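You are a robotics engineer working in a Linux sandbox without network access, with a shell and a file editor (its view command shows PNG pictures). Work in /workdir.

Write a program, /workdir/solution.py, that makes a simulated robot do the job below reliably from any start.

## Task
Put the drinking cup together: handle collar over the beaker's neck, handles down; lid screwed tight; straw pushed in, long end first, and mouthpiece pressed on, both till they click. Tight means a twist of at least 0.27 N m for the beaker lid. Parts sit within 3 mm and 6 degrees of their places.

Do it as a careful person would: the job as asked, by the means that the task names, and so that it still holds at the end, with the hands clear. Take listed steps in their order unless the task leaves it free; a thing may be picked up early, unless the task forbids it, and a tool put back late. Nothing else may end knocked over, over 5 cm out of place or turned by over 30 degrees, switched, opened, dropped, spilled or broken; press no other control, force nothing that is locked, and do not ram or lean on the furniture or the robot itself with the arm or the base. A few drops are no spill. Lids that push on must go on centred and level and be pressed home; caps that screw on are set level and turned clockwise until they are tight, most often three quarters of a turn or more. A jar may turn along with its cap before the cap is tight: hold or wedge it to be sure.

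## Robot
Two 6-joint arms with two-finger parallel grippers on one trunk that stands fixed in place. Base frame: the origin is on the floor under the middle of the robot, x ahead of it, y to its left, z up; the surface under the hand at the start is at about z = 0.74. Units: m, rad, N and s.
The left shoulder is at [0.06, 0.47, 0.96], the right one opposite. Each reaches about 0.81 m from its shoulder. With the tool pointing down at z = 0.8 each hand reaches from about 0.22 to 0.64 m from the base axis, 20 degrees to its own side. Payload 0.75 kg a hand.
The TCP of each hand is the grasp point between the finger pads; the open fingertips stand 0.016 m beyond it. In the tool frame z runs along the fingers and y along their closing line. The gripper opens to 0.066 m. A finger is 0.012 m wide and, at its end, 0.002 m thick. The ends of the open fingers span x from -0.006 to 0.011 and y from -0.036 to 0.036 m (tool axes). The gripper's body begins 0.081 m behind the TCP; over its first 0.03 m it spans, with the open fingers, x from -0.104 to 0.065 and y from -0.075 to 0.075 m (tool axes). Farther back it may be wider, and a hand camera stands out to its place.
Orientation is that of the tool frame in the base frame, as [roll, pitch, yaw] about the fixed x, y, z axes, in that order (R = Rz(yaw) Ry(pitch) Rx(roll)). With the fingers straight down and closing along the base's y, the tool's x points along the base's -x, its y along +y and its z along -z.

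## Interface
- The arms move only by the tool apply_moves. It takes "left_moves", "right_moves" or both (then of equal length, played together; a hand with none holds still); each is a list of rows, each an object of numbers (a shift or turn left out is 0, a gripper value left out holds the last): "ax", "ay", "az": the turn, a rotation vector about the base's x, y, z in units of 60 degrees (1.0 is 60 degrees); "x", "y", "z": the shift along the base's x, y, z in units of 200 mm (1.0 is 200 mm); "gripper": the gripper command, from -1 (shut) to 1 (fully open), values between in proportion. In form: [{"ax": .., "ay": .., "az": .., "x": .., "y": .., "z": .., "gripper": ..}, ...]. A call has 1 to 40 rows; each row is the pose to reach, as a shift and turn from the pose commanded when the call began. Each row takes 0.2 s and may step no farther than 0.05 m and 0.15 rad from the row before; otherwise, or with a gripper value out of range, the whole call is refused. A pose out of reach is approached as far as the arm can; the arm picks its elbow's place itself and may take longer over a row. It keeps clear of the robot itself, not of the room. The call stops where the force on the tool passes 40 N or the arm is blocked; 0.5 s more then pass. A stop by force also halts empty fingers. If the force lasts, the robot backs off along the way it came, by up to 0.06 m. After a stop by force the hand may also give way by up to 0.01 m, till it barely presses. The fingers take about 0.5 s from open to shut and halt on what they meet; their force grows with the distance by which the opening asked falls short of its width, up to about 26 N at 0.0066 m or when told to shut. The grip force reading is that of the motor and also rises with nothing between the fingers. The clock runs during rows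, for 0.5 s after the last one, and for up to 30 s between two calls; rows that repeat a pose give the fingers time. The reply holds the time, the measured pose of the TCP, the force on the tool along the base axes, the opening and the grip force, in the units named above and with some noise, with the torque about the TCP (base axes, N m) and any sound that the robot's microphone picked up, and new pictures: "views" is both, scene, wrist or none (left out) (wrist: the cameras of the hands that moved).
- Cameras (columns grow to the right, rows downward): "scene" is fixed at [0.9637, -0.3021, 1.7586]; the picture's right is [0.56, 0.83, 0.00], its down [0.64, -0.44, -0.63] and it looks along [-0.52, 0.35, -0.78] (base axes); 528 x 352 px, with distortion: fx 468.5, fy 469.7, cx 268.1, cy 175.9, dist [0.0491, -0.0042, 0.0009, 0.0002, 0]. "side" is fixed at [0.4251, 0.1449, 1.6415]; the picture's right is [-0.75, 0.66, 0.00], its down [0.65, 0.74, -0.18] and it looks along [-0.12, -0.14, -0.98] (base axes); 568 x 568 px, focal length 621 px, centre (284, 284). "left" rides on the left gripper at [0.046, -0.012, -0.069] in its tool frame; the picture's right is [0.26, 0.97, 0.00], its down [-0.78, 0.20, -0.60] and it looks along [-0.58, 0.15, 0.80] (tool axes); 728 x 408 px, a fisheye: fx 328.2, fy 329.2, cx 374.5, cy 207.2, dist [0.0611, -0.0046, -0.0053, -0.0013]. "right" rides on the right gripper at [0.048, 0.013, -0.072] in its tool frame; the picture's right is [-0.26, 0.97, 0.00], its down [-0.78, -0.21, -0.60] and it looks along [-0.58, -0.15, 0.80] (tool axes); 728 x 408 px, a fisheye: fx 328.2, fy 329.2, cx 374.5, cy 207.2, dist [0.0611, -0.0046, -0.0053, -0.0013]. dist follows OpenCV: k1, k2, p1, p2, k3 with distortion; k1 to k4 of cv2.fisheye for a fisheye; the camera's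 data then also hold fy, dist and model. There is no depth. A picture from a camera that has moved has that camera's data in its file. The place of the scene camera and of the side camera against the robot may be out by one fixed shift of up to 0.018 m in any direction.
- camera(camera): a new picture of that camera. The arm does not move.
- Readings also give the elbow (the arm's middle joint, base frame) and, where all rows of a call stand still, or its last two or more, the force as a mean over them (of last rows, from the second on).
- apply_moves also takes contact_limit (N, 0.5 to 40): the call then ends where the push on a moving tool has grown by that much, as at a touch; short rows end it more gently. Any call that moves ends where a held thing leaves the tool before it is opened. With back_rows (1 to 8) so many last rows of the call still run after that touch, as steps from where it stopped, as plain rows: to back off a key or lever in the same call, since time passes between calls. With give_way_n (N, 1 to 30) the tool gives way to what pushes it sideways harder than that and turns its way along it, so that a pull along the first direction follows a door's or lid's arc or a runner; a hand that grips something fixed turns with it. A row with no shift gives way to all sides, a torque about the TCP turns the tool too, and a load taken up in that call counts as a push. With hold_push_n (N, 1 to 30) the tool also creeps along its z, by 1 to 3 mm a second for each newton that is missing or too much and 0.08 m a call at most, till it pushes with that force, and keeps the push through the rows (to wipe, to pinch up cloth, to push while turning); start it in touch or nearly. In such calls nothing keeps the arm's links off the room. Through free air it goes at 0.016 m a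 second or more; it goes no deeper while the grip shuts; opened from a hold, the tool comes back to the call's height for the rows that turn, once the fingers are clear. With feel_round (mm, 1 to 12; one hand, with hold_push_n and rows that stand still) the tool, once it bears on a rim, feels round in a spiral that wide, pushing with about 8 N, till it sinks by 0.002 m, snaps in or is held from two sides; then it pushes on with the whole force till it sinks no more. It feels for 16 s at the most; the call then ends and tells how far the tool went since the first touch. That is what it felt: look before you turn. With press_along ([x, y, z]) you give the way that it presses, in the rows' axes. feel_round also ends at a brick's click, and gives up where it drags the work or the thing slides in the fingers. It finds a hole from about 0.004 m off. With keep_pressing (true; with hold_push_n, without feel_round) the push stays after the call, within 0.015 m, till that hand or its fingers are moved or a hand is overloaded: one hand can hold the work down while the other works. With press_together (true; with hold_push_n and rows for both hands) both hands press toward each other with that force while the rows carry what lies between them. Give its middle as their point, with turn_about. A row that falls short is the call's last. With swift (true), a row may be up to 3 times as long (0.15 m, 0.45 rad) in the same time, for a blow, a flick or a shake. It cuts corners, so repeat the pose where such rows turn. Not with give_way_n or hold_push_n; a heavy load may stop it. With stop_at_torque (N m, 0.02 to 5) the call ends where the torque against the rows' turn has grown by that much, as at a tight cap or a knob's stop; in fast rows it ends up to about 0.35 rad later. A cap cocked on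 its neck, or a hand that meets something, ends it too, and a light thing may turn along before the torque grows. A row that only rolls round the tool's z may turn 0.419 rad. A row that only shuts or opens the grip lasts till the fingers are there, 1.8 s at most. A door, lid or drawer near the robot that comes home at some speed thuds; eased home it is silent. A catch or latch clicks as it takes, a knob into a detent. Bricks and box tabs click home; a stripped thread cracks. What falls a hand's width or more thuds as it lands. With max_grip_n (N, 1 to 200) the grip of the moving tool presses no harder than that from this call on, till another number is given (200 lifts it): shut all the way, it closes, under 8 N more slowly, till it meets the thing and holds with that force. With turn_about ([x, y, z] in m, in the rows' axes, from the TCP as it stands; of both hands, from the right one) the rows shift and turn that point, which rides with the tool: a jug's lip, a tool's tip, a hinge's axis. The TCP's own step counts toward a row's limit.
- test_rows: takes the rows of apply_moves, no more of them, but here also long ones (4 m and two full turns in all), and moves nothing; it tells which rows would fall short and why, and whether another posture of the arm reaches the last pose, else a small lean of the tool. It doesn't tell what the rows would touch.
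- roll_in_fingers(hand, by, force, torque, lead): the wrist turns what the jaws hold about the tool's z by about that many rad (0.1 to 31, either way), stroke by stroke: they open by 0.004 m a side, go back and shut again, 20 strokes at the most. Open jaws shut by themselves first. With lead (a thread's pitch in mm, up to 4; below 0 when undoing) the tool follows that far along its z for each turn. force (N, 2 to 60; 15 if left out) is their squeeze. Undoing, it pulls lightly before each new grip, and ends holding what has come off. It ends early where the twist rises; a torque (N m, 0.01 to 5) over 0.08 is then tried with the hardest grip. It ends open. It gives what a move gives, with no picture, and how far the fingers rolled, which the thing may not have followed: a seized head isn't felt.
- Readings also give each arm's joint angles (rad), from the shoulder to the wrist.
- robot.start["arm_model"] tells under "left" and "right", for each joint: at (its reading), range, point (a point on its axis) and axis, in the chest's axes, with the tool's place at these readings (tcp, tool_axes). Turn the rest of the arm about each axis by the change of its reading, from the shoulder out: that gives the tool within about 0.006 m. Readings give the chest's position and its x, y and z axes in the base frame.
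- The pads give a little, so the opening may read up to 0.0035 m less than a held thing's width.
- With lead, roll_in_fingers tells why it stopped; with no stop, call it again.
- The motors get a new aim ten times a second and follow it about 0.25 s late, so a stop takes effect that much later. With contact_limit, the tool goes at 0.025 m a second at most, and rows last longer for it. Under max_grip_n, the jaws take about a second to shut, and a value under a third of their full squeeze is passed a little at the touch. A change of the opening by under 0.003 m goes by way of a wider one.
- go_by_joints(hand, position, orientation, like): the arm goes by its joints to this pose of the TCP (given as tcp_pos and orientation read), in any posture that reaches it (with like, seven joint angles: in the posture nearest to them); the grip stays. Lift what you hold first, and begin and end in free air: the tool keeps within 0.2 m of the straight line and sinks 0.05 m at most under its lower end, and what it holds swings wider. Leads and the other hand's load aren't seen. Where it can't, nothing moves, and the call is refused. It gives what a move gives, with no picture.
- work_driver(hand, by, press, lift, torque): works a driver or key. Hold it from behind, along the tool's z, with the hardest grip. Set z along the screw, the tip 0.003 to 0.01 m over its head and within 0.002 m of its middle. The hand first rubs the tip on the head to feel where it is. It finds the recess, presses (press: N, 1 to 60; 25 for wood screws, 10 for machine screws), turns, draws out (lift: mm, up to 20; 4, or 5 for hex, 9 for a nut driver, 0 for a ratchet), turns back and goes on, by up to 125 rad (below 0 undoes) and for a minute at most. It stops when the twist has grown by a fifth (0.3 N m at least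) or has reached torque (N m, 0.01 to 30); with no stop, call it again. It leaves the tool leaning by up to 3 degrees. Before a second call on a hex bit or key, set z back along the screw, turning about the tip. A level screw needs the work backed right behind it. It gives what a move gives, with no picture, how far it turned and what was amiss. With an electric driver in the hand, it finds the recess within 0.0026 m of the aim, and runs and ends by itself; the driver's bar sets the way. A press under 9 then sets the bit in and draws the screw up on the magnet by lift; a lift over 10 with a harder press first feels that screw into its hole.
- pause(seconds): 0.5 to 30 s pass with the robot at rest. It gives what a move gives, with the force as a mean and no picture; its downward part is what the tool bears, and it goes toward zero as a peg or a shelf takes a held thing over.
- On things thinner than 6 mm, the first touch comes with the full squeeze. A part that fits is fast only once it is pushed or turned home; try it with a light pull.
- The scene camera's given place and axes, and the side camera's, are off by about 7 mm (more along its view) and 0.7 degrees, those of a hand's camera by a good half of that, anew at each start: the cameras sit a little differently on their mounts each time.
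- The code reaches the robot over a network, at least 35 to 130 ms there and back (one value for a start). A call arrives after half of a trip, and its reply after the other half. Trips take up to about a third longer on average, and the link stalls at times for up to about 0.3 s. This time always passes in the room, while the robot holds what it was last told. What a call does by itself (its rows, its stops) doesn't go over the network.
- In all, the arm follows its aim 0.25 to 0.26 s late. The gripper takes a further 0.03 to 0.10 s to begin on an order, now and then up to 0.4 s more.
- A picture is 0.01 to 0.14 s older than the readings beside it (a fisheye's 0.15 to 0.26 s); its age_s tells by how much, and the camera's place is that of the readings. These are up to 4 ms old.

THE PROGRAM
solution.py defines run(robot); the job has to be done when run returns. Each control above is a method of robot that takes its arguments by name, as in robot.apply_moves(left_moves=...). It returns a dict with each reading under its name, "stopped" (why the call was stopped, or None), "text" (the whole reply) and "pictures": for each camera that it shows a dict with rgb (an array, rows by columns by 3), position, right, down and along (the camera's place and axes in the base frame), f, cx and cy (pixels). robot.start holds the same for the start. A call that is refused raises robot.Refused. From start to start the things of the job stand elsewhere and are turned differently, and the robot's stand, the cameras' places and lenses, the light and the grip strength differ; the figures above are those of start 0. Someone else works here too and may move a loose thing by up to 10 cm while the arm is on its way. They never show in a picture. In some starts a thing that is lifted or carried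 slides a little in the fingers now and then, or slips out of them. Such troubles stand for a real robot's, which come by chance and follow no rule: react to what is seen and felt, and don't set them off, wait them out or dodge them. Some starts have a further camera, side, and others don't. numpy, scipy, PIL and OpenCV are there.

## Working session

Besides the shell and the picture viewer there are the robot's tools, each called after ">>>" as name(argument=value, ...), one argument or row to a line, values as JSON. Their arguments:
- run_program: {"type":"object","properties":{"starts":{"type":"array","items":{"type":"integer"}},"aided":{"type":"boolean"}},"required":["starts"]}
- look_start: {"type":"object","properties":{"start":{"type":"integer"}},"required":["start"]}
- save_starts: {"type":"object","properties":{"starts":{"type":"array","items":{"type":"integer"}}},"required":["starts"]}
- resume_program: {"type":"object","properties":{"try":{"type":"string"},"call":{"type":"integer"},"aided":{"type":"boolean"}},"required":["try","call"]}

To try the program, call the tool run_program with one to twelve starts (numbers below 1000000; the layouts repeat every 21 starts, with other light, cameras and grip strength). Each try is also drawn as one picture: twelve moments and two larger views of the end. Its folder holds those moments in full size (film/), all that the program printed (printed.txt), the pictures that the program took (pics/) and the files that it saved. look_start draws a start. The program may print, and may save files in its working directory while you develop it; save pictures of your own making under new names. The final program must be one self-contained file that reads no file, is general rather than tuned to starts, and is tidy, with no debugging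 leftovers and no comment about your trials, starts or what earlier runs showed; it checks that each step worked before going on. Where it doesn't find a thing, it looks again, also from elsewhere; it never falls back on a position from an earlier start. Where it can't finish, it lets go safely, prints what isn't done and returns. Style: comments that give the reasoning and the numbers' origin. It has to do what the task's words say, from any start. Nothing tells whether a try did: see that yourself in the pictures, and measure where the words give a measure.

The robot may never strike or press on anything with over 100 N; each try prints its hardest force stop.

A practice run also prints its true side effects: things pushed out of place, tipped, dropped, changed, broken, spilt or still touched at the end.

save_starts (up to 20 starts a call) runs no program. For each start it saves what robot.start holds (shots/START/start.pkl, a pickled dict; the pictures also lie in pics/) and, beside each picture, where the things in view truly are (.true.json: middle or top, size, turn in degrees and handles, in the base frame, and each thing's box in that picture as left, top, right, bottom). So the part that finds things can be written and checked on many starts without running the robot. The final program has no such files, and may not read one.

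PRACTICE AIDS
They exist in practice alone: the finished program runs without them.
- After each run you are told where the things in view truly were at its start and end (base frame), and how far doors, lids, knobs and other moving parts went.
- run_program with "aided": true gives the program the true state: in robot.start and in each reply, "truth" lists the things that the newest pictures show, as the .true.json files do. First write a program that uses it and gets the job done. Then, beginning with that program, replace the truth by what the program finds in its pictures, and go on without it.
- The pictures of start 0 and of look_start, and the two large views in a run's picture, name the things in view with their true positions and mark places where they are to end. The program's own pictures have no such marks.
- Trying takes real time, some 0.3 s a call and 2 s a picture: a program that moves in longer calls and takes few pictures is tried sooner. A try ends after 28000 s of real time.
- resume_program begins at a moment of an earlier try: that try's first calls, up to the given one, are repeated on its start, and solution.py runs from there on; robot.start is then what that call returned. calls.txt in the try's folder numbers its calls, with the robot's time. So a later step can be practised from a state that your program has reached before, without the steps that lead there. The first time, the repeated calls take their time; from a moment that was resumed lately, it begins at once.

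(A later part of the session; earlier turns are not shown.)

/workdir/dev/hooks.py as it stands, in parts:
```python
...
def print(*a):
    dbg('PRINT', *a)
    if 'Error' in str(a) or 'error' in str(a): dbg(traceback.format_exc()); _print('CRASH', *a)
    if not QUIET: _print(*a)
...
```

View /workdir/runs/038_start3007/film.png

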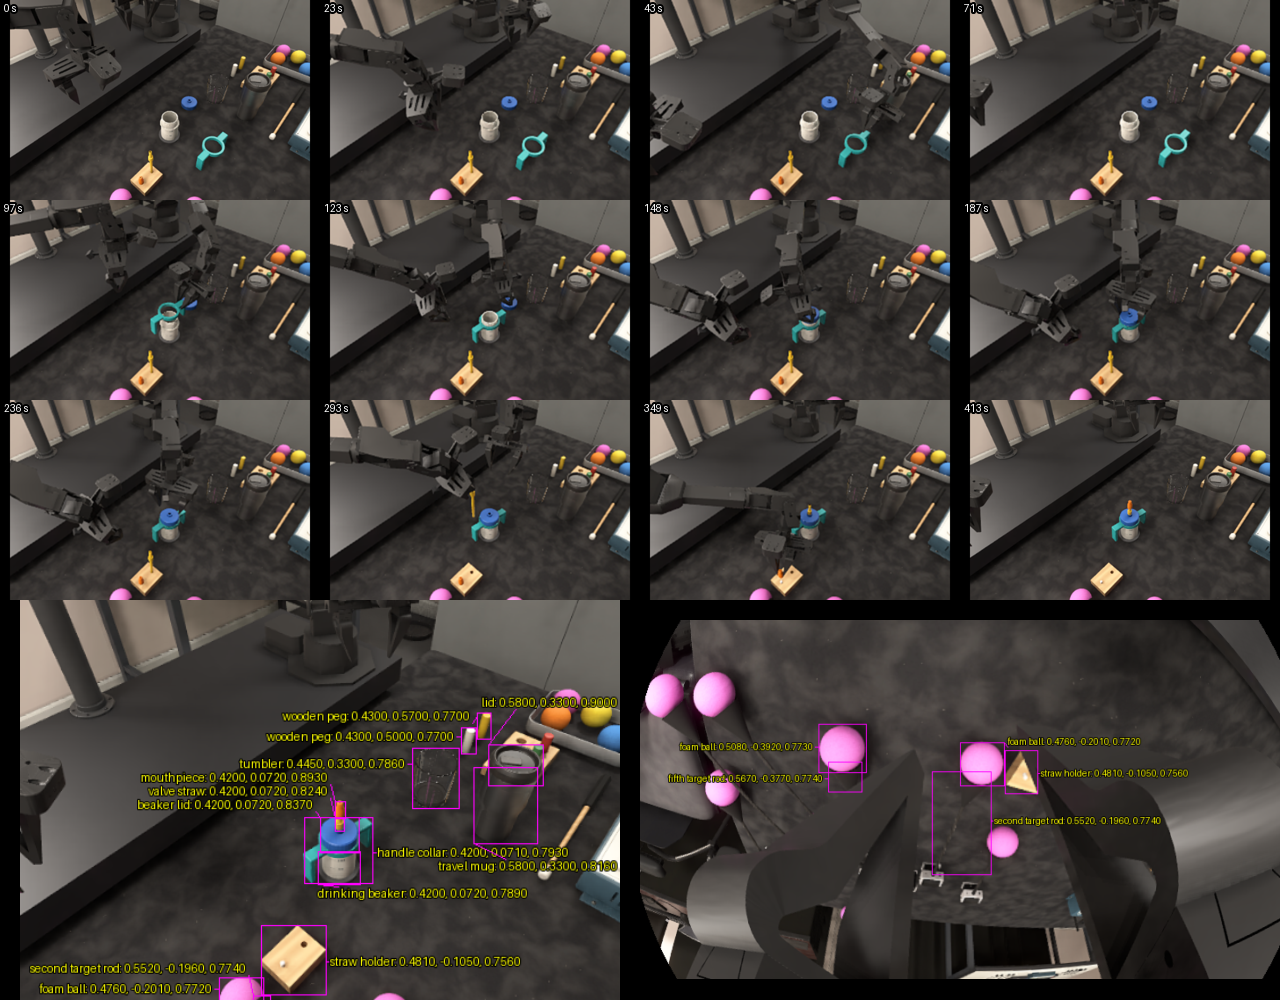

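>>> run_program(
  starts=[3014,3015,3016,3017,3018,3019,3020,3021,3022,3023],
  aided=false,
)

```text
start 3014: the program ran to its end; ended at 379 s after 299 calls; force stops 0; side effects: none; picture: runs/039_start3014/film.png
truly, at the start (base frame, m): drinking beaker middle [0.48, 0.063, 0.789], turned 146.0 degrees; handle collar middle [0.658, 0.107, 0.771], turned 158.0 degrees; beaker lid middle [0.38, 0.217, 0.753], turned 140.0 degrees; valve straw middle [0.319, -0.054, 0.808], turned -71.0 degrees; mouthpiece middle [0.333, -0.096, 0.778], turned -71.0 degrees; straw holder middle [0.326, -0.075, 0.756], turned -71.0 degrees; foam ball middle [0.476, -0.201, 0.772], turned -87.0 degrees; second target rod middle [0.552, -0.196, 0.774], turned to -0.0 degrees (shut 0.0, open 8.0); lid middle [0.58, 0.33, 0.9], turned -60.0 degrees; tumbler middle [0.445, 0.33, 0.786], turned -90.0 degrees; foam ball middle [0.641, -0.087, 0.772], turned -83.0 degrees; foam ball middle [0.508, -0.392, 0.773], turned -75.0 degrees; fifth target rod middle [0.567, -0.377, 0.774], turned to 0.0 degrees (shut 0.0, open 8.0); travel mug middle [0.58, 0.33, 0.816], turned -60.0 degrees
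truly, at the end (base frame, m): drinking beaker middle [0.395, 0.066, 0.789], turned 130.0 degrees; handle collar middle [0.395, 0.066, 0.793], turned 26.0 degrees; beaker lid middle [0.395, 0.066, 0.837], turned -66.0 degrees; valve straw middle [0.395, 0.066, 0.824], turned -72.0 degrees; mouthpiece middle [0.395, 0.066, 0.893], turned -63.0 degrees; tumbler middle [0.445, 0.33, 0.786], turned -90.0 degrees; lid middle [0.58, 0.33, 0.9], turned -60.0 degrees; foam ball middle [0.476, -0.201, 0.772], turned -87.0 degrees; foam ball middle [0.508, -0.392, 0.773], turned -75.0 degrees; wooden peg middle [0.43, 0.5, 0.77], turned -90.0 degrees; straw holder middle [0.326, -0.074, 0.756], turned -71.0 degrees; travel mug middle [0.58, 0.33, 0.816], turned -60.0 degrees; second target rod middle [0.552, -0.196, 0.774], turned to -0.0 degrees (shut 0.0, open 8.0); fifth target rod middle [0.567, -0.377, 0.774], turned to 0.0 degrees (shut 0.0, open 8.0); wooden peg middle [0.43, 0.57, 0.77], turned -90.0 degrees; wooden peg middle [0.564, 0.482, 0.776], turned -90.0 degrees
truly, parts that move: second target rod turns from 0 (shut) to 8 (open) degrees: -0 at the start, -0 to -0 on the way, -0 at the end; fifth target rod turns from 0 (shut) to 8 (open) degrees: 0 at the start, 0 to 0 on the way, 0 at the end; first target rod turns from 0 (shut) to 8 (open) degrees: -0 at the start, -0 to -0 on the way, -0 at the end; fourth target rod turns from 0 (shut) to 8 (open) degrees: 0 at the start, 0 to 0 on the way, 0 at the end; seventh target button slides from 0 (shut) to 3 (open) mm: -0 at the start, -0 to -0 on the way, -0 at the end; sixth target button slides from 0 (shut) to 3 (open) mm: -0 at the start, -0 to -0 on the way, -0 at the end; first servo bracket turns from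 -2 (shut) to 90 (open) degrees: -1.6 at the start, -1.6 to -1.6 on the way, -1.6 at the end; speed dial turns from -40 (shut) to 40 (open) degrees: 40 at the start, 40 to 40 on the way, 40 at the end
Setback: the left hand fell short: stopped in row 11 (left hand): the held thing left the tool; the commanded pose is now the measured one

start 3015: the program ran to its end; ended at 413 s after 314 calls; force stops 0; side effects: none; picture: runs/039_start3015/film.png
truly, at the start (base frame, m): drinking beaker middle [0.394, 0.027, 0.789], turned -105.0 degrees; handle collar middle [0.568, 0.072, 0.771], turned 25.0 degrees; beaker lid middle [0.414, 0.181, 0.753], turned -31.0 degrees; valve straw middle [0.496, -0.07, 0.808], turned -94.0 degrees; mouthpiece middle [0.493, -0.114, 0.778], turned -94.0 degrees; foam ball middle [0.476, -0.201, 0.772], turned -87.0 degrees; straw holder middle [0.494, -0.092, 0.756], turned -94.0 degrees; second target rod middle [0.552, -0.196, 0.774], turned to -0.0 degrees (shut 0.0, open 8.0); foam ball middle [0.641, -0.087, 0.772], turned -83.0 degrees; foam ball middle [0.508, -0.392, 0.773], turned -75.0 degrees; lid middle [0.58, 0.33, 0.9], turned -60.0 degrees; tumbler middle [0.445, 0.33, 0.786], turned -90.0 degrees; fifth target rod middle [0.567, -0.377, 0.774], turned to 0.0 degrees (shut 0.0, open 8.0)
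truly, at the end (base frame, m): drinking beaker middle [0.397, 0.033, 0.789], turned -121.0 degrees; handle collar middle [0.397, 0.033, 0.793], turned -78.0 degrees; beaker lid middle [0.397, 0.033, 0.837], turned 133.0 degrees; valve straw middle [0.397, 0.033, 0.824], turned -107.0 degrees; mouthpiece middle [0.397, 0.033, 0.893], turned -11.0 degrees; tumbler middle [0.445, 0.33, 0.786], turned -90.0 degrees; lid middle [0.58, 0.33, 0.9], turned -60.0 degrees; foam ball middle [0.476, -0.201, 0.772], turned -87.0 degrees; foam ball middle [0.508, -0.392, 0.773], turned -75.0 degrees; wooden peg middle [0.43, 0.5, 0.77], turned -90.0 degrees; travel mug middle [0.58, 0.33, 0.816], turned -60.0 degrees; second target rod middle [0.552, -0.196, 0.774], turned to -0.0 degrees (shut 0.0, open 8.0); fifth target rod middle [0.567, -0.377, 0.774], turned to 0.0 degrees (shut 0.0, open 8.0); wooden peg middle [0.43, 0.57, 0.77], turned -90.0 degrees; straw holder middle [0.494, -0.093, 0.756], turned -95.0 degrees; foam ball middle [0.465, -0.588, 0.77], turned -53.0 degrees
truly, parts that move: second target rod turns from 0 (shut) to 8 (open) degrees: -0 at the start, -0 to -0 on the way, -0 at the end; fifth target rod turns from 0 (shut) to 8 (open) degrees: 0 at the start, 0 to 0 on the way, 0 at the end; first target rod turns from 0 (shut) to 8 (open) degrees: -0 at the start, -0 to -0 on the way, -0 at the end; fourth target rod turns from 0 (shut) to 8 (open) degrees: 0 at the start, 0 to 0 on the way, 0 at the end; first servo bracket turns from -2 (shut) to 90 (open) degrees: -1.6 at the start, -1.6 to -1.6 on the way, -1.6 at the end; sixth target rod turns from 0 (shut) to 8 (open) degrees: 0 at the start, 0 to 0 on the way, 0 at the end; fifth servo bracket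 turns from -1 (shut) to 90 (open) degrees: -1.4 at the start, -1.4 to -1.4 on the way, -1.4 at the end; second servo bracket turns from -1 (shut) to 90 (open) degrees: -1.2 at the start, -1.2 to -1.2 on the way, -1.2 at the end
Setback: the lid isn't where it was

start 3016: the program ran to its end; ended at 323 s after 272 calls; force stops 0; side effects: none; picture: runs/039_start3016/film.png
truly, at the start (base frame, m): drinking beaker middle [0.352, -0.084, 0.789], turned -4.0 degrees; handle collar middle [0.581, 0.191, 0.771], turned -9.0 degrees; beaker lid middle [0.456, 0.213, 0.753], turned 20.0 degrees; valve straw middle [0.474, 0.054, 0.808], turned -53.0 degrees; mouthpiece middle [0.501, 0.018, 0.778], turned -53.0 degrees; foam ball middle [0.476, -0.101, 0.772], turned -87.0 degrees; straw holder middle [0.488, 0.036, 0.756], turned -53.0 degrees; second target rod middle [0.552, -0.096, 0.774], turned to -0.0 degrees (shut 0.0, open 8.0); foam ball middle [0.508, -0.292, 0.773], turned -75.0 degrees; fifth target rod middle [0.567, -0.277, 0.774], turned to 0.0 degrees (shut 0.0, open 8.0); foam ball middle [0.641, 0.013, 0.772], turned -83.0 degrees; lid middle [0.58, 0.43, 0.9], turned -60.0 degrees; tumbler middle [0.445, 0.43, 0.786], turned -90.0 degrees; first target rod middle [0.701, 0.02, 0.774], turned to -0.0 degrees (shut 0.0, open 8.0)
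truly, at the end (base frame, m): drinking beaker middle [0.352, -0.085, 0.789], turned -8.0 degrees; handle collar middle [0.353, -0.085, 0.793], turned -23.0 degrees; beaker lid middle [0.352, -0.085, 0.837], turned 129.0 degrees; valve straw middle [0.352, -0.085, 0.824], turned -51.0 degrees; mouthpiece middle [0.352, -0.085, 0.893], turned -53.0 degrees; tumbler middle [0.445, 0.43, 0.786], turned -90.0 degrees; foam ball middle [0.508, -0.292, 0.773], turned -75.0 degrees; lid middle [0.58, 0.43, 0.9], turned -60.0 degrees; foam ball middle [0.465, -0.488, 0.77], turned -53.0 degrees; foam ball middle [0.476, -0.101, 0.772], turned -87.0 degrees; fifth target rod middle [0.567, -0.277, 0.774], turned to 0.0 degrees (shut 0.0, open 8.0); fourth target rod middle [0.547, -0.427, 0.772], turned to 0.0 degrees (shut 0.0, open 8.0); travel mug middle [0.58, 0.43, 0.816], turned -60.0 degrees; foam ball middle [0.47, -0.577, 0.783], turned -57.0 degrees; second target rod middle [0.552, -0.096, 0.774], turned to -0.0 degrees (shut 0.0, open 8.0); sixth target rod middle [0.547, -0.526, 0.783], turned to 0.0 degrees (shut 0.0, open 8.0)
truly, parts that move: second target rod turns from 0 (shut) to 8 (open) degrees: -0 at the start, -0 to -0 on the way, -0 at the end; fifth target rod turns from 0 (shut) to 8 (open) degrees: 0 at the start, 0 to 0 on the way, 0 at the end; first target rod turns from 0 (shut) to 8 (open) degrees: -0 at the start, -0 to -0 on the way, -0 at the end; fourth target rod turns from 0 (shut) to 8 (open) degrees: 0 at the start, 0 to 0 on the way, 0 at the end; sixth target rod turns from 0 (shut) to 8 (open) degrees: 0 at the start, 0 to 0 on the way, 0 at the end; fifth servo bracket turns from -1 (shut) to 90 (open) degrees: -1.4 at the start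, -1.4 to -1.4 on the way, -1.4 at the end; second servo bracket turns from -1 (shut) to 90 (open) degrees: -1.2 at the start, -1.2 to -1.2 on the way, -1.2 at the end

start 3017: the program ran to its end; ended at 341 s after 282 calls; force stops 0; side effects: none; picture: runs/039_start3017/film.png
truly, at the start (base frame, m): drinking beaker middle [0.421, 0.036, 0.789], turned 91.0 degrees; handle collar middle [0.586, 0.086, 0.771], turned -66.0 degrees; beaker lid middle [0.448, 0.169, 0.753], turned -169.0 degrees; valve straw middle [0.358, -0.088, 0.808], turned -117.0 degrees; mouthpiece middle [0.338, -0.127, 0.778], turned -117.0 degrees; straw holder middle [0.348, -0.107, 0.756], turned -117.0 degrees; lid middle [0.58, 0.33, 0.9], turned -60.0 degrees; tumbler middle [0.445, 0.33, 0.786], turned -90.0 degrees; foam ball middle [0.476, -0.201, 0.772], turned -87.0 degrees; travel mug middle [0.58, 0.33, 0.816], turned -60.0 degrees; second target rod middle [0.552, -0.196, 0.774], turned to -0.0 degrees (shut 0.0, open 8.0); foam ball middle [0.641, -0.087, 0.772], turned -83.0 degrees; wooden peg middle [0.43, 0.5, 0.77], turned -90.0 degrees; foam ball middle [0.508, -0.392, 0.773], turned -75.0 degrees; fifth target rod middle [0.567, -0.377, 0.774], turned to 0.0 degrees (shut 0.0, open 8.0); first target rod middle [0.701, -0.08, 0.774], turned to -0.0 degrees (shut 0.0, open 8.0)
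truly, at the end (base frame, m): drinking beaker middle [0.417, 0.036, 0.789], turned 83.0 degrees; handle collar middle [0.418, 0.036, 0.793], turned -80.0 degrees; beaker lid middle [0.417, 0.036, 0.837], turned 2.0 degrees; valve straw middle [0.417, 0.036, 0.824], turned -152.0 degrees; mouthpiece middle [0.417, 0.036, 0.893], turned -115.0 degrees; tumbler middle [0.445, 0.33, 0.786], turned -90.0 degrees; lid middle [0.58, 0.33, 0.9], turned -60.0 degrees; foam ball middle [0.476, -0.201, 0.772], turned -87.0 degrees; straw holder middle [0.348, -0.106, 0.756], turned -118.0 degrees; foam ball middle [0.508, -0.392, 0.773], turned -75.0 degrees; travel mug middle [0.58, 0.33, 0.816], turned -60.0 degrees; second target rod middle [0.552, -0.196, 0.774], turned to -0.0 degrees (shut 0.0, open 8.0); fifth target rod middle [0.567, -0.377, 0.774], turned to 0.0 degrees (shut 0.0, open 8.0); foam ball middle [0.464, -0.588, 0.77], turned -53.0 degrees; fourth target rod middle [0.547, -0.527, 0.772], turned to 0.0 degrees (shut 0.0, open 8.0)
truly, parts that move: second target rod turns from 0 (shut) to 8 (open) degrees: -0 at the start, -0 to -0 on the way, -0 at the end; fifth target rod turns from 0 (shut) to 8 (open) degrees: 0 at the start, 0 to 0 on the way, 0 at the end; first target rod turns from 0 (shut) to 8 (open) degrees: -0 at the start, -0 to -0 on the way, -0 at the end; first servo bracket turns from -2 (shut) to 90 (open) degrees: -1.6 at the start, -1.6 to -1.6 on the way, -1.6 at the end; fourth target rod turns from 0 (shut) to 8 (open) degrees: 0 at the start, 0 to 0 on the way, 0 at the end; second servo bracket turns from -1 (shut) to 90 (open) degrees: -1.2 at the start, -1.2 to -1.2 on the way, -1.2 at the end

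start 3018: the program ran to its end; ended at 362 s after 294 calls; force stops 0; side effects: none; picture: runs/039_start3018/film.png
truly, at the start (base frame, m): drinking beaker middle [0.353, 0.016, 0.789], turned -173.0 degrees; handle collar middle [0.604, 0.085, 0.771], turned 19.0 degrees; beaker lid middle [0.448, 0.173, 0.753], turned -8.0 degrees; valve straw middle [0.469, -0.068, 0.808], turned -81.0 degrees; mouthpiece middle [0.476, -0.112, 0.778], turned -81.0 degrees; lid middle [0.58, 0.33, 0.9], turned -60.0 degrees; tumbler middle [0.445, 0.33, 0.786], turned -90.0 degrees; foam ball middle [0.476, -0.201, 0.772], turned -87.0 degrees; straw holder middle [0.472, -0.09, 0.756], turned -81.0 degrees; travel mug middle [0.58, 0.33, 0.816], turned -60.0 degrees; second target rod middle [0.552, -0.196, 0.774], turned to -0.0 degrees (shut 0.0, open 8.0)
truly, at the end (base frame, m): drinking beaker middle [0.349, 0.024, 0.789], turned -175.0 degrees; handle collar middle [0.349, 0.024, 0.793], turned -136.0 degrees; beaker lid middle [0.349, 0.024, 0.837], turned 175.0 degrees; valve straw middle [0.349, 0.024, 0.824], turned -93.0 degrees; mouthpiece middle [0.349, 0.024, 0.893], turned -102.0 degrees; tumbler middle [0.445, 0.33, 0.786], turned -90.0 degrees; lid middle [0.58, 0.33, 0.9], turned -60.0 degrees; foam ball middle [0.476, -0.201, 0.772], turned -87.0 degrees; foam ball middle [0.508, -0.392, 0.773], turned -75.0 degrees; wooden peg middle [0.43, 0.5, 0.77], turned -90.0 degrees; travel mug middle [0.58, 0.33, 0.816], turned -60.0 degrees; second target rod middle [0.552, -0.196, 0.774], turned to -0.0 degrees (shut 0.0, open 8.0); fifth target rod middle [0.567, -0.377, 0.774], turned to 0.0 degrees (shut 0.0, open 8.0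); straw holder middle [0.472, -0.09, 0.756], turned -81.0 degrees; wooden peg middle [0.43, 0.57, 0.77], turned -90.0 degrees; wooden peg middle [0.564, 0.482, 0.776], turned -90.0 degrees
truly, parts that move: second target rod turns from 0 (shut) to 8 (open) degrees: -0 at the start, -0 to -0 on the way, -0 at the end; first target rod turns from 0 (shut) to 8 (open) degrees: -0 at the start, -0 to -0 on the way, -0 at the end; fifth target rod turns from 0 (shut) to 8 (open) degrees: 0 at the start, 0 to 0 on the way, 0 at the end; first servo bracket turns from -2 (shut) to 90 (open) degrees: -1.6 at the start, -1.6 to -1.6 on the way, -1.6 at the end; fourth target rod turns from 0 (shut) to 8 (open) degrees: 0 at the start, 0 to 0 on the way, 0 at the end; fifth servo bracket turns from -1 (shut) to 90 (open) degrees: -1.4 at the start, -1.4 to -1.4 on the way, -1.4 at the end

start 3019: the program ran to its end; ended at 311 s after 265 calls; force stops 0; side effects: none; picture: runs/039_start3019/film.png
truly, at the start (base frame, m): drinking beaker middle [0.383, -0.029, 0.789], turned -179.0 degrees; handle collar middle [0.603, 0.1, 0.771], turned 128.0 degrees; beaker lid middle [0.46, 0.103, 0.753], turned 13.0 degrees; valve straw middle [0.499, -0.054, 0.808], turned -99.0 degrees; mouthpiece middle [0.492, -0.098, 0.778], turned -99.0 degrees; straw holder middle [0.495, -0.076, 0.756], turned -99.0 degrees; foam ball middle [0.526, -0.201, 0.772], turned -87.0 degrees; tumbler middle [0.495, 0.33, 0.786], turned -90.0 degrees
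truly, at the end (base frame, m): drinking beaker middle [0.385, -0.03, 0.789], turned 178.0 degrees; handle collar middle [0.384, -0.03, 0.793], turned 126.0 degrees; beaker lid middle [0.385, -0.03, 0.837], turned -173.0 degrees; valve straw middle [0.385, -0.03, 0.824], turned -97.0 degrees; mouthpiece middle [0.385, -0.03, 0.893], turned -106.0 degrees; tumbler middle [0.495, 0.33, 0.786], turned -90.0 degrees; foam ball middle [0.526, -0.201, 0.772], turned -87.0 degrees; lid middle [0.63, 0.33, 0.9], turned -60.0 degrees; wooden peg middle [0.48, 0.5, 0.77], turned -90.0 degrees; foam ball middle [0.558, -0.392, 0.773], turned -75.0 degrees; travel mug middle [0.63, 0.33, 0.816], turned -60.0 degrees; straw holder middle [0.496, -0.075, 0.756], turned -98.0 degrees; second target rod middle [0.602, -0.196, 0.774], turned to -0.0 degrees (shut 0.0, open 8.0); fifth target rod middle [0.617, -0.377, 0.774], turned to 0.0 degrees (shut 0.0, open 8.0); wooden peg middle [0.614, 0.482, 0.776], turned -90.0 degrees; foam ball middle [0.515, -0.588, 0.77], turned -53.0 degrees
truly, parts that move: second target rod turns from 0 (shut) to 8 (open) degrees: -0 at the start, -0 to -0 on the way, -0 at the end; first target rod turns from 0 (shut) to 8 (open) degrees: -0 at the start, -0 to -0 on the way, -0 at the end; fifth target rod turns from 0 (shut) to 8 (open) degrees: 0 at the start, 0 to 0 on the way, 0 at the end; seventh target button slides from 0 (shut) to 3 (open) mm: -0 at the start, -0 to -0 on the way, -0 at the end; fourth target rod turns from 0 (shut) to 8 (open) degrees: 0 at the start, 0 to 0 on the way, 0 at the end; second servo bracket turns from -1 (shut) to 90 (open) degrees: -1.2 at the start, -1.2 to -1.2 on the way, -1.2 at the end; fifth servo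 bracket turns from -1 (shut) to 90 (open) degrees: -1.4 at the start, -1.4 to -1.4 on the way, -1.4 at the end

start 3020: the program ran to its end; ended at 324 s after 276 calls; force stops 0; side effects: none; picture: runs/039_start3020/film.png
truly, at the start (base frame, m): drinking beaker middle [0.377, 0.111, 0.789], turned 65.0 degrees; handle collar middle [0.637, 0.175, 0.771], turned 125.0 degrees; beaker lid middle [0.452, 0.232, 0.753], turned 15.0 degrees; valve straw middle [0.32, 0.001, 0.808], turned -117.0 degrees; mouthpiece middle [0.3, -0.038, 0.778], turned -117.0 degrees; straw holder middle [0.31, -0.019, 0.756], turned -117.0 degrees; foam ball middle [0.476, -0.151, 0.772], turned -87.0 degrees; second target rod middle [0.552, -0.146, 0.774], turned to -0.0 degrees (shut 0.0, open 8.0); lid middle [0.58, 0.38, 0.9], turned -60.0 degrees; tumbler middle [0.445, 0.38, 0.786], turned -90.0 degrees; foam ball middle [0.641, -0.037, 0.772], turned -83.0 degrees; foam ball middle [0.508, -0.342, 0.773], turned -75.0 degrees; travel mug middle [0.58, 0.38, 0.816], turned -60.0 degrees; fifth target rod middle [0.567, -0.327, 0.774], turned to 0.0 degrees (shut 0.0, open 8.0); first target rod middle [0.701, -0.03, 0.774], turned to -0.0 degrees (shut 0.0, open 8.0); wooden peg middle [0.43, 0.55, 0.77], turned -90.0 degrees
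truly, at the end (base frame, m): drinking beaker middle [0.37, 0.108, 0.789], turned 53.0 degrees; handle collar middle [0.37, 0.109, 0.793], turned 119.0 degrees; beaker lid middle [0.37, 0.108, 0.837], turned -177.0 degrees; valve straw middle [0.37, 0.108, 0.824], turned -103.0 degrees; mouthpiece middle [0.37, 0.108, 0.893], turned -109.0 degrees; tumbler middle [0.445, 0.38, 0.786], turned -90.0 degrees; lid middle [0.58, 0.38, 0.9], turned -60.0 degrees; foam ball middle [0.508, -0.342, 0.773], turned -75.0 degrees; foam ball middle [0.476, -0.151, 0.772], turned -87.0 degrees; travel mug middle [0.58, 0.38, 0.816], turned -60.0 degrees; fifth target rod middle [0.567, -0.327, 0.774], turned to 0.0 degrees (shut 0.0, open 8.0); second target rod middle [0.552, -0.146, 0.774], turned to -0.0 degrees (shut 0.0, open 8.0); foam ball middle [0.465, -0.538, 0.77], turned -53.0 degrees; straw holder middle [0.309, -0.019, 0.756], turned -117.0 degrees; fourth target rod middle [0.547, -0.477, 0.772], turned to 0.0 degrees (shut 0.0, open 8.0); wooden peg middle [0.564, 0.532, 0.776], turned -90.0 degrees
truly, parts that move: second target rod turns from 0 (shut) to 8 (open) degrees: -0 at the start, -0 to -0 on the way, -0 at the end; fifth target rod turns from 0 (shut) to 8 (open) degrees: 0 at the start, 0 to 0 on the way, 0 at the end; first target rod turns from 0 (shut) to 8 (open) degrees: -0 at the start, -0 to -0 on the way, -0 at the end; fourth target rod turns from 0 (shut) to 8 (open) degrees: 0 at the start, 0 to 0 on the way, 0 at the end; seventh target button slides from 0 (shut) to 3 (open) mm: -0 at the start, -0 to -0 on the way, -0 at the end; sixth target button slides from 0 (shut) to 3 (open) mm: -0 at the start, -0 to -0 on the way, -0 at the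 end; speed dial turns from -40 (shut) to 40 (open) degrees: 40 at the start, 40 to 40 on the way, 40 at the end; sixth target rod turns from 0 (shut) to 8 (open) degrees: 0 at the start, 0 to 0 on the way, 0 at the end

start 3021: the program ran to its end; ended at 393 s after 315 calls; force stops 0; side effects: none; picture: runs/039_start3021/film.png
truly, at the start (base frame, m): drinking beaker middle [0.445, -0.032, 0.789], turned -96.0 degrees; handle collar middle [0.612, 0.072, 0.771], turned 114.0 degrees; beaker lid middle [0.381, 0.104, 0.753], turned 34.0 degrees; valve straw middle [0.472, -0.113, 0.808], turned -76.0 degrees; mouthpiece middle [0.482, -0.156, 0.778], turned -76.0 degrees; lid middle [0.58, 0.28, 0.9], turned -60.0 degrees; foam ball middle [0.476, -0.251, 0.772], turned -87.0 degrees; tumbler middle [0.445, 0.28, 0.786], turned -90.0 degrees; straw holder middle [0.477, -0.135, 0.756], turned -76.0 degrees; second target rod middle [0.552, -0.246, 0.774], turned to -0.0 degrees (shut 0.0, open 8.0); travel mug middle [0.58, 0.28, 0.816], turned -60.0 degrees; foam ball middle [0.641, -0.137, 0.772], turned -83.0 degrees; foam ball middle [0.508, -0.442, 0.773], turned -75.0 degrees
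truly, at the end (base frame, m): drinking beaker middle [0.296, -0.044, 0.789], turned -95.0 degrees; handle collar middle [0.296, -0.044, 0.793], turned 110.0 degrees; beaker lid middle [0.296, -0.044, 0.837], turned -149.0 degrees; valve straw middle [0.296, -0.044, 0.824], turned -75.0 degrees; mouthpiece middle [0.296, -0.044, 0.893], turned -49.0 degrees; tumbler middle [0.445, 0.28, 0.786], turned -90.0 degrees; lid middle [0.58, 0.28, 0.9], turned -60.0 degrees; foam ball middle [0.476, -0.251, 0.772], turned -87.0 degrees; wooden peg middle [0.43, 0.45, 0.77], turned -90.0 degrees; travel mug middle [0.58, 0.28, 0.816], turned -60.0 degrees; foam ball middle [0.508, -0.442, 0.773], turned -75.0 degrees; wooden peg middle [0.43, 0.52, 0.77], turned -90.0 degrees; second target rod middle [0.552, -0.246, 0.774], turned to -0.0 degrees (shut 0.0, open 8.0); straw holder middle [0.476, -0.135, 0.756], turned -77.0 degrees; wooden peg middle [0.564, 0.432, 0.776], turned -90.0 degrees; fifth target rod middle [0.567, -0.427, 0.774], turned to 0.0 degrees (shut 0.0, open 8.0)
truly, parts that move: second target rod turns from 0 (shut) to 8 (open) degrees: -0 at the start, -0 to -0 on the way, -0 at the end; first target rod turns from 0 (shut) to 8 (open) degrees: -0 at the start, -0 to -0 on the way, -0 at the end; fifth target rod turns from 0 (shut) to 8 (open) degrees: 0 at the start, 0 to 0 on the way, 0 at the end; sixth target button slides from 0 (shut) to 3 (open) mm: -0 at the start, -0 to -0 on the way, -0 at the end; fifth target button slides from 0 (shut) to 3 (open) mm: -0 at the start, -0 to -0 on the way, -0 at the end; speed dial turns from -40 (shut) to 40 (open) degrees: 40 at the start, 40 to 40 on the way, 40 at the end; fourth target rod turns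 from 0 (shut) to 8 (open) degrees: 0 at the start, 0 to 0 on the way, 0 at the end; second servo bracket turns from -1 (shut) to 90 (open) degrees: -1.2 at the start, -1.2 to -1.2 on the way, -1.2 at the end

start 3022: the program ran to its end; ended at 344 s after 270 calls; force stops 0; side effects: none; picture: runs/039_start3022/film.png
truly, at the start (base frame, m): drinking beaker middle [0.36, -0.006, 0.789], turned -98.0 degrees; handle collar middle [0.508, 0.074, 0.771], turned -150.0 degrees; beaker lid middle [0.452, 0.187, 0.753], turned -77.0 degrees; valve straw middle [0.336, -0.096, 0.808], turned -65.0 degrees; mouthpiece middle [0.355, -0.136, 0.778], turned -65.0 degrees; straw holder middle [0.345, -0.116, 0.756], turned -65.0 degrees; tumbler middle [0.495, 0.28, 0.786], turned -90.0 degrees; foam ball middle [0.526, -0.251, 0.772], turned -87.0 degrees; lid middle [0.63, 0.28, 0.9], turned -60.0 degrees; second target rod middle [0.602, -0.246, 0.774], turned to -0.0 degrees (shut 0.0, open 8.0); travel mug middle [0.63, 0.28, 0.816], turned -60.0 degrees; wooden peg middle [0.48, 0.45, 0.77], turned -90.0 degrees; foam ball middle [0.691, -0.137, 0.772], turned -83.0 degrees
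truly, at the end (base frame, m): drinking beaker middle [0.357, -0.009, 0.789], turned -103.0 degrees; handle collar middle [0.358, -0.009, 0.793], turned 147.0 degrees; beaker lid middle [0.357, -0.009, 0.837], turned 91.0 degrees; valve straw middle [0.357, -0.009, 0.824], turned 1.0 degrees; mouthpiece middle [0.357, -0.009, 0.893], turned -64.0 degrees; tumbler middle [0.495, 0.28, 0.786], turned -90.0 degrees; straw holder middle [0.345, -0.116, 0.756], turned -65.0 degrees; wooden peg middle [0.48, 0.45, 0.77], turned -90.0 degrees; foam ball middle [0.526, -0.251, 0.772], turned -87.0 degrees; lid middle [0.63, 0.28, 0.9], turned -60.0 degrees; wooden peg middle [0.48, 0.52, 0.77], turned -90.0 degrees; foam ball middle [0.558, -0.442, 0.773], turned -75.0 degrees; travel mug middle [0.63, 0.28, 0.816], turned -60.0 degrees; second target rod middle [0.602, -0.246, 0.774], turned to -0.0 degrees (shut 0.0, open 8.0); wooden peg middle [0.614, 0.432, 0.776], turned -90.0 degrees; fifth target rod middle [0.617, -0.427, 0.774], turned to 0.0 degrees (shut 0.0, open 8.0)
truly, parts that move: second target rod turns from 0 (shut) to 8 (open) degrees: -0 at the start, -0 to -0 on the way, -0 at the end; first target rod turns from 0 (shut) to 8 (open) degrees: -0 at the start, -0 to -0 on the way, -0 at the end; fifth target rod turns from 0 (shut) to 8 (open) degrees: 0 at the start, 0 to 0 on the way, 0 at the end; fourth target rod turns from 0 (shut) to 8 (open) degrees: 0 at the start, 0 to 0 on the way, 0 at the end
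Setback: the lid isn't where it was

start 3023: the program ran to its end; ended at 357 s after 303 calls; force stops 0; side effects: none; picture: runs/039_start3023/film.png
truly, at the start (base frame, m): drinking beaker middle [0.45, 0.019, 0.789], turned -36.0 degrees; handle collar middle [0.63, 0.106, 0.771], turned 99.0 degrees; beaker lid middle [0.493, 0.206, 0.753], turned -103.0 degrees; valve straw middle [0.322, -0.037, 0.808], turned -123.0 degrees; mouthpiece middle [0.298, -0.074, 0.778], turned -123.0 degrees; straw holder middle [0.31, -0.056, 0.756], turned -123.0 degrees; foam ball middle [0.476, -0.201, 0.772], turned -87.0 degrees; second target rod middle [0.552, -0.196, 0.774], turned to -0.0 degrees (shut 0.0, open 8.0); foam ball middle [0.641, -0.087, 0.772], turned -83.0 degrees; tumbler middle [0.445, 0.33, 0.786], turned -90.0 degrees; lid middle [0.58, 0.33, 0.9], turned -60.0 degrees; foam ball middle [0.508, -0.392, 0.773], turned -75.0 degrees; fifth target rod middle [0.567, -0.377, 0.774], turned to 0.0 degrees (shut 0.0, open 8.0); first target rod middle [0.701, -0.08, 0.774], turned to -0.0 degrees (shut 0.0, open 8.0)
truly, at the end (base frame, m): drinking beaker middle [0.431, 0.044, 0.789], turned -49.0 degrees; handle collar middle [0.431, 0.044, 0.793], turned 92.0 degrees; beaker lid middle [0.431, 0.044, 0.837], turned 84.0 degrees; valve straw middle [0.431, 0.044, 0.824], turned -91.0 degrees; mouthpiece middle [0.431, 0.044, 0.893], turned -123.0 degrees; tumbler middle [0.445, 0.33, 0.786], turned -90.0 degrees; lid middle [0.58, 0.33, 0.9], turned -60.0 degrees; foam ball middle [0.476, -0.201, 0.772], turned -87.0 degrees; foam ball middle [0.508, -0.392, 0.773], turned -75.0 degrees; wooden peg middle [0.43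, 0.5, 0.77], turned -90.0 degrees; travel mug middle [0.58, 0.33, 0.816], turned -60.0 degrees; straw holder middle [0.31, -0.055, 0.756], turned -122.0 degrees; second target rod middle [0.552, -0.196, 0.774], turned to -0.0 degrees (shut 0.0, open 8.0); fifth target rod middle [0.567, -0.377, 0.774], turned to 0.0 degrees (shut 0.0, open 8.0); wooden peg middle [0.43, 0.57, 0.77], turned -90.0 degrees; wooden peg middle [0.564, 0.482, 0.776], turned -90.0 degrees
truly, parts that move: second target rod turns from 0 (shut) to 8 (open) degrees: -0 at the start, -0 to -0 on the way, -0 at the end; fifth target rod turns from 0 (shut) to 8 (open) degrees: 0 at the start, 0 to 0 on the way, 0 at the end; first target rod turns from 0 (shut) to 8 (open) degrees: -0 at the start, -0 to -0 on the way, -0 at the end; fourth target rod turns from 0 (shut) to 8 (open) degrees: 0 at the start, 0 to 0 on the way, 0 at the end; seventh target button slides from 0 (shut) to 3 (open) mm: -0 at the start, -0 to -0 on the way, -0 at the end; first servo bracket turns from -2 (shut) to 90 (open) degrees: -1.6 at the start, -1.6 to -1.6 on the way, -1.6 at the end; second servo bracket turns from -1 (shut) to 90 (open) degrees: -1.2 at the start, -1.2 to -1.2 on the way, -1.2 at the end; fifth servo bracket turns from -1 (shut) to 90 (open) degrees: -1.4 at the start, -1.4 to -1.4 on the way, -1.4 at the end
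Setback: the left hand fell short: stopped in row 9 (left hand): the held thing left the tool; the commanded pose is now the measured one
```

```bash
cd /workdir && ls runs/039_start3023 && head -c 900 runs/039_start3023/calls.txt; echo; for r in 038_start3007 039_start3014 039_start3023; do echo == $r; grep -n -i -E 'left the|thud|snap|click|crack' runs/$r/calls.txt | cut -c1-220; cat runs/$r/printed.txt; done; ls runs/039_start3023/pics | head -40; cmp solution.py <(cat src/*.py) && echo same; grep -n -i -E 'open\(|pickle|truth|dbg|\.json' solution.py
```

```text
calls.txt
film
film.png
pics
printed.txt
solution.py
1 1.0 s go_by_joints
2 2.4 s apply_moves
3 2.4 s camera
4 3.6 s apply_moves
5 3.7 s camera
6 4.8 s apply_moves
7 4.9 s camera
8 9.0 s go_by_joints
9 10.6 s apply_moves
10 10.6 s camera
11 11.8 s apply_moves
12 11.9 s camera
13 13.1 s apply_moves
14 13.1 s camera
15 18.3 s apply_moves
16 18.4 s camera
17 21.6 s apply_moves
18 21.6 s camera
19 25.0 s apply_moves
20 25.1 s camera
21 28.2 s apply_moves
22 28.3 s camera
23 33.2 s apply_moves
24 33.3 s camera
25 34.8 s apply_moves
26 34.9 s camera
27 36.1 s apply_moves
28 37.6 s apply_moves
29 37.7 s camera
30 39.0 s apply_moves
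31 41.2 s apply_moves
32 41.3 s camera
33 44.6 s apply_moves
34 45.4 s go_by_joints
35 46.5 s apply_moves
36 48.1 s apply_moves
37 48.9 s go_by_joints
38 51.3 s apply_moves
39 51.4 s camera
40 56.4 s apply_moves
41 57.5 s apply_moves
42 57.6 s camera
43 59.1 s apply_moves
44 59.2 s camera
45 60.5 s apply_moves
46 62.1 
== 038_start3007
Setback: the collar isn't in the fingers as it was
Setback: the left hand fell short: stopped (left hand): the held thing left the tool; the commanded pose is now the measured one
== 039_start3014
Setback: the left hand fell short: stopped in row 11 (left hand): the held thing left the tool; the commanded pose is now the measured one
== 039_start3023
Setback: the left hand fell short: stopped in row 9 (left hand): the held thing left the tool; the commanded pose is now the measured one
000_left.json
000_left.png
000_right.json
000_right.png
000_scene.json
000_scene.png
000_side.json
000_side.png
003_left.json
003_left.png
005_left.json
005_left.png
007_left.json
007_left.png
011_right.json
011_right.png
013_right.json
013_right.png
015_right.json
015_right.png
018_left.json
018_left.png
020_left.json
020_left.png
023_right.json
023_right.png
025_right.json
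025_right.png
028_left.json
028_left.png
030_left.json
030_left.png
033_left.json
033_left.png
037_left.json
037_left.png
046_left.json
046_left.png
050_left.json
050_left.png
same
739:# How far an arm's truth may lie from its readings: six joint zeros, the pose of its base, the
```

View /workdir/runs/039_start3023/film.png

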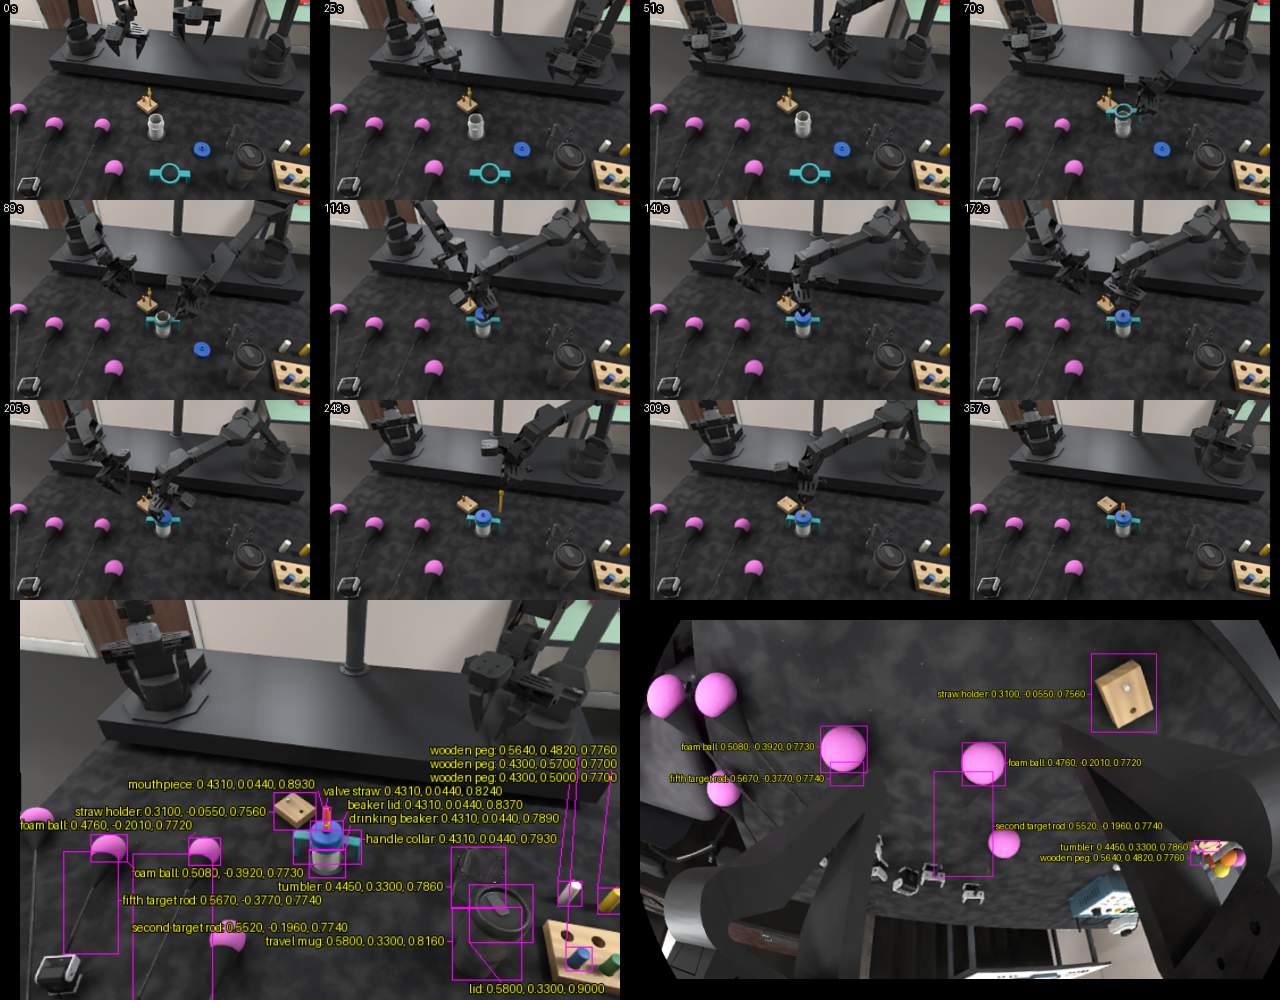

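View /workdir/runs/039_start3014/film.png

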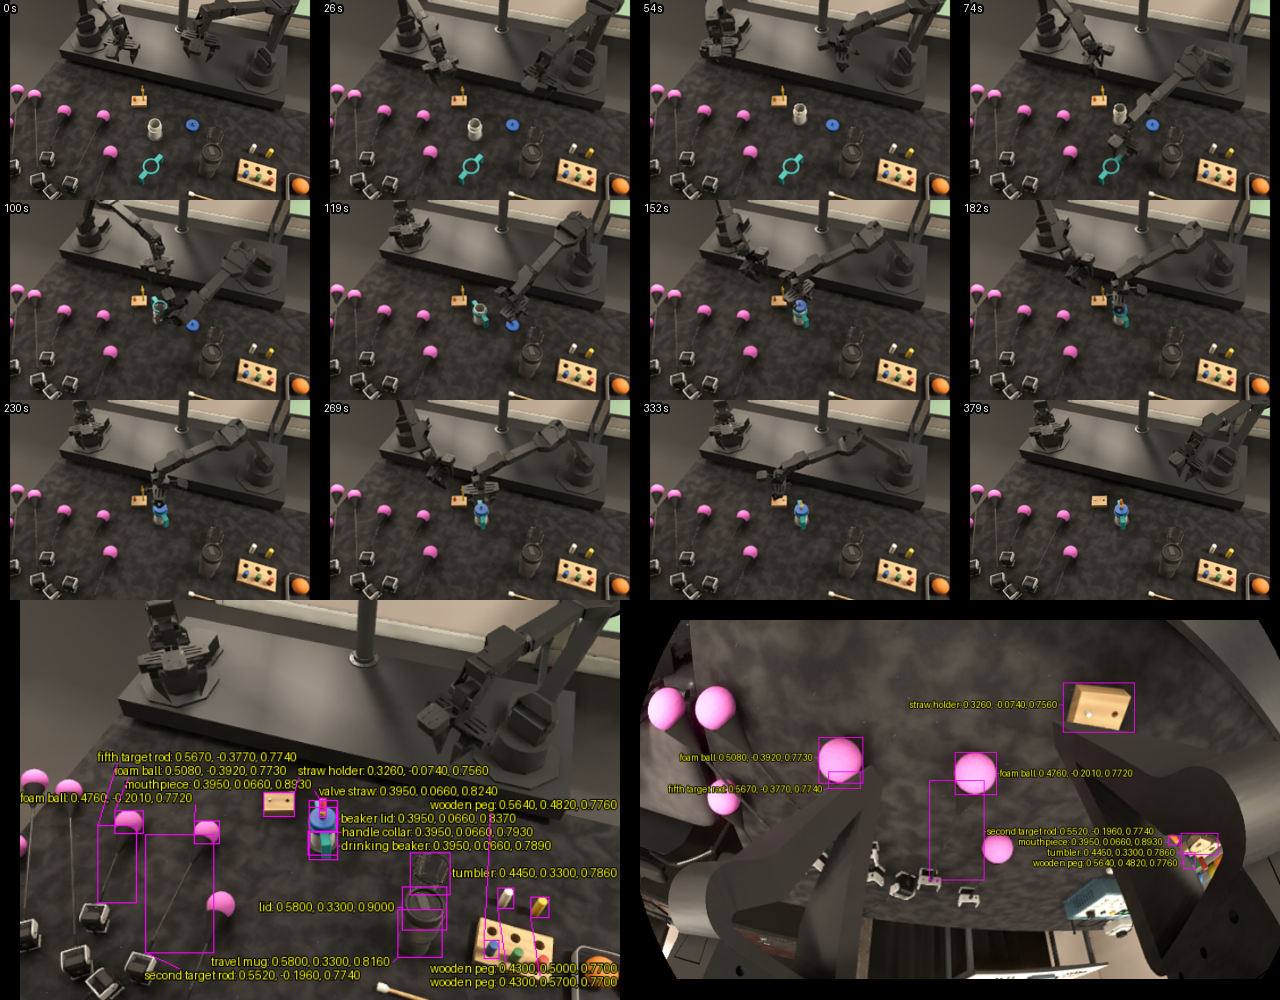

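```bash
cd /workdir && cat > dev/slips.py <<'EOF'
import glob,cv2,numpy as np,os
rows=[]
for r in ('038_start3007','039_start3014','039_start3023'):
    L=[l.split() for l in open(f'runs/{r}/calls.txt')]
    ev=[int(l[0]) for l in L if l[-1]=='go_by_joints' and float(l[1])>25][::2]
    P=sorted(glob.glob(f'runs/{r}/pics/*_left.png')); num=lambda p:int(os.path.basename(p)[:3])
    print(r,[(e,L[e-1][1]) for e in ev])
    for e in ev:
        sel=[p for p in P if num(p)<=e][-2:]+[p for p in P if num(p)>e][:1]
        ims=[]
        for p in sel:
            im=cv2.resize(cv2.imread(p),(436,244)); cv2.putText(im,f'{r[-4:]} {os.path.basename(p)} (event {e})',(4,16),0,.5,(0,255,255),1); ims.append(im)
        rows.append(np.hstack(ims))
cv2.imwrite('pics/final_slips.png',np.vstack(rows))
EOF
python3 dev/slips.py; grep -l 'Not done' runs/03[89]*/printed.txt; cat runs/03[89]*/printed.txt | sort | uniq -c
```

```text
038_start3007 [(35, '44.6')]
039_start3014 [(34, '46.1')]
039_start3023 [(34, '45.4')]
      1 Setback: the collar isn't in the fingers as it was
      2 Setback: the collar isn't where it was
      1 Setback: the left hand fell short: stopped (left hand): the held thing left the tool; the commanded pose is now the measured one
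      1 Setback: the left hand fell short: stopped in row 11 (left hand): the held thing left the tool; the commanded pose is now the measured one
      1 Setback: the left hand fell short: stopped in row 9 (left hand): the held thing left the tool; the commanded pose is now the measured one
      3 Setback: the lid isn't where it was
```

View /workdir/pics/final_slips.png

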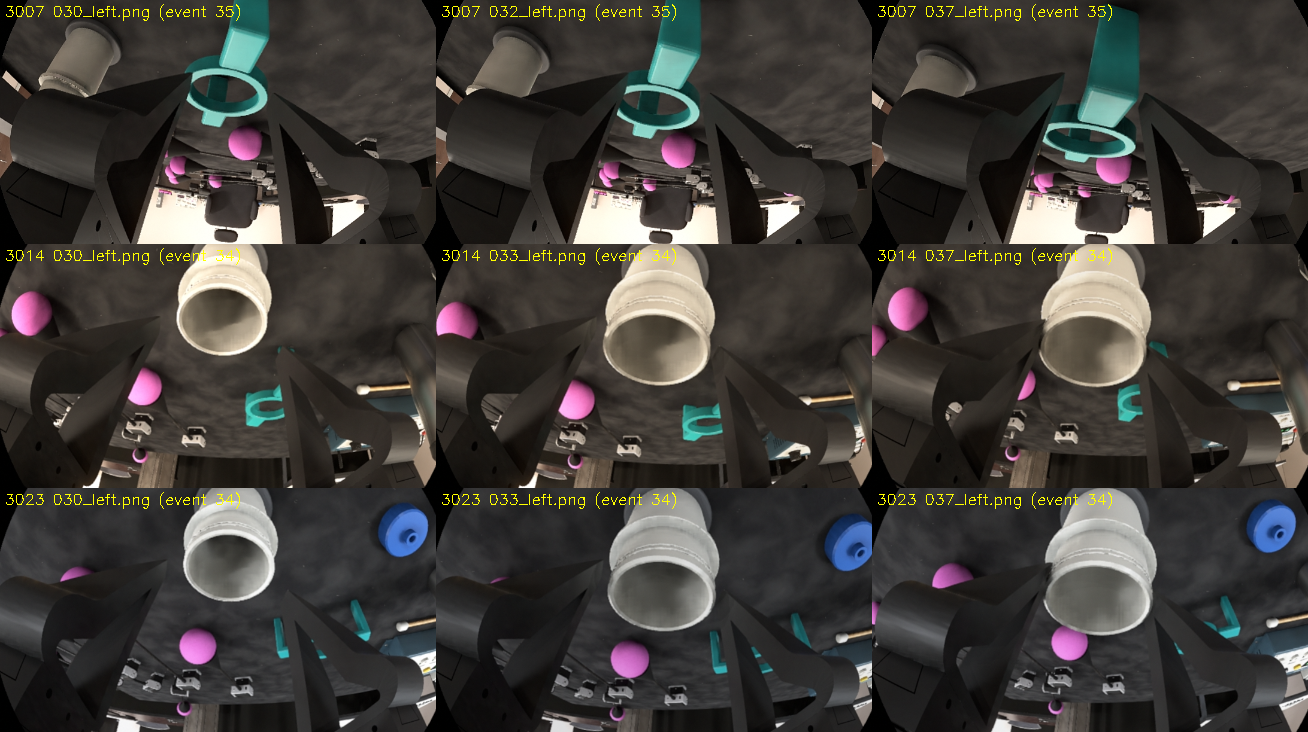

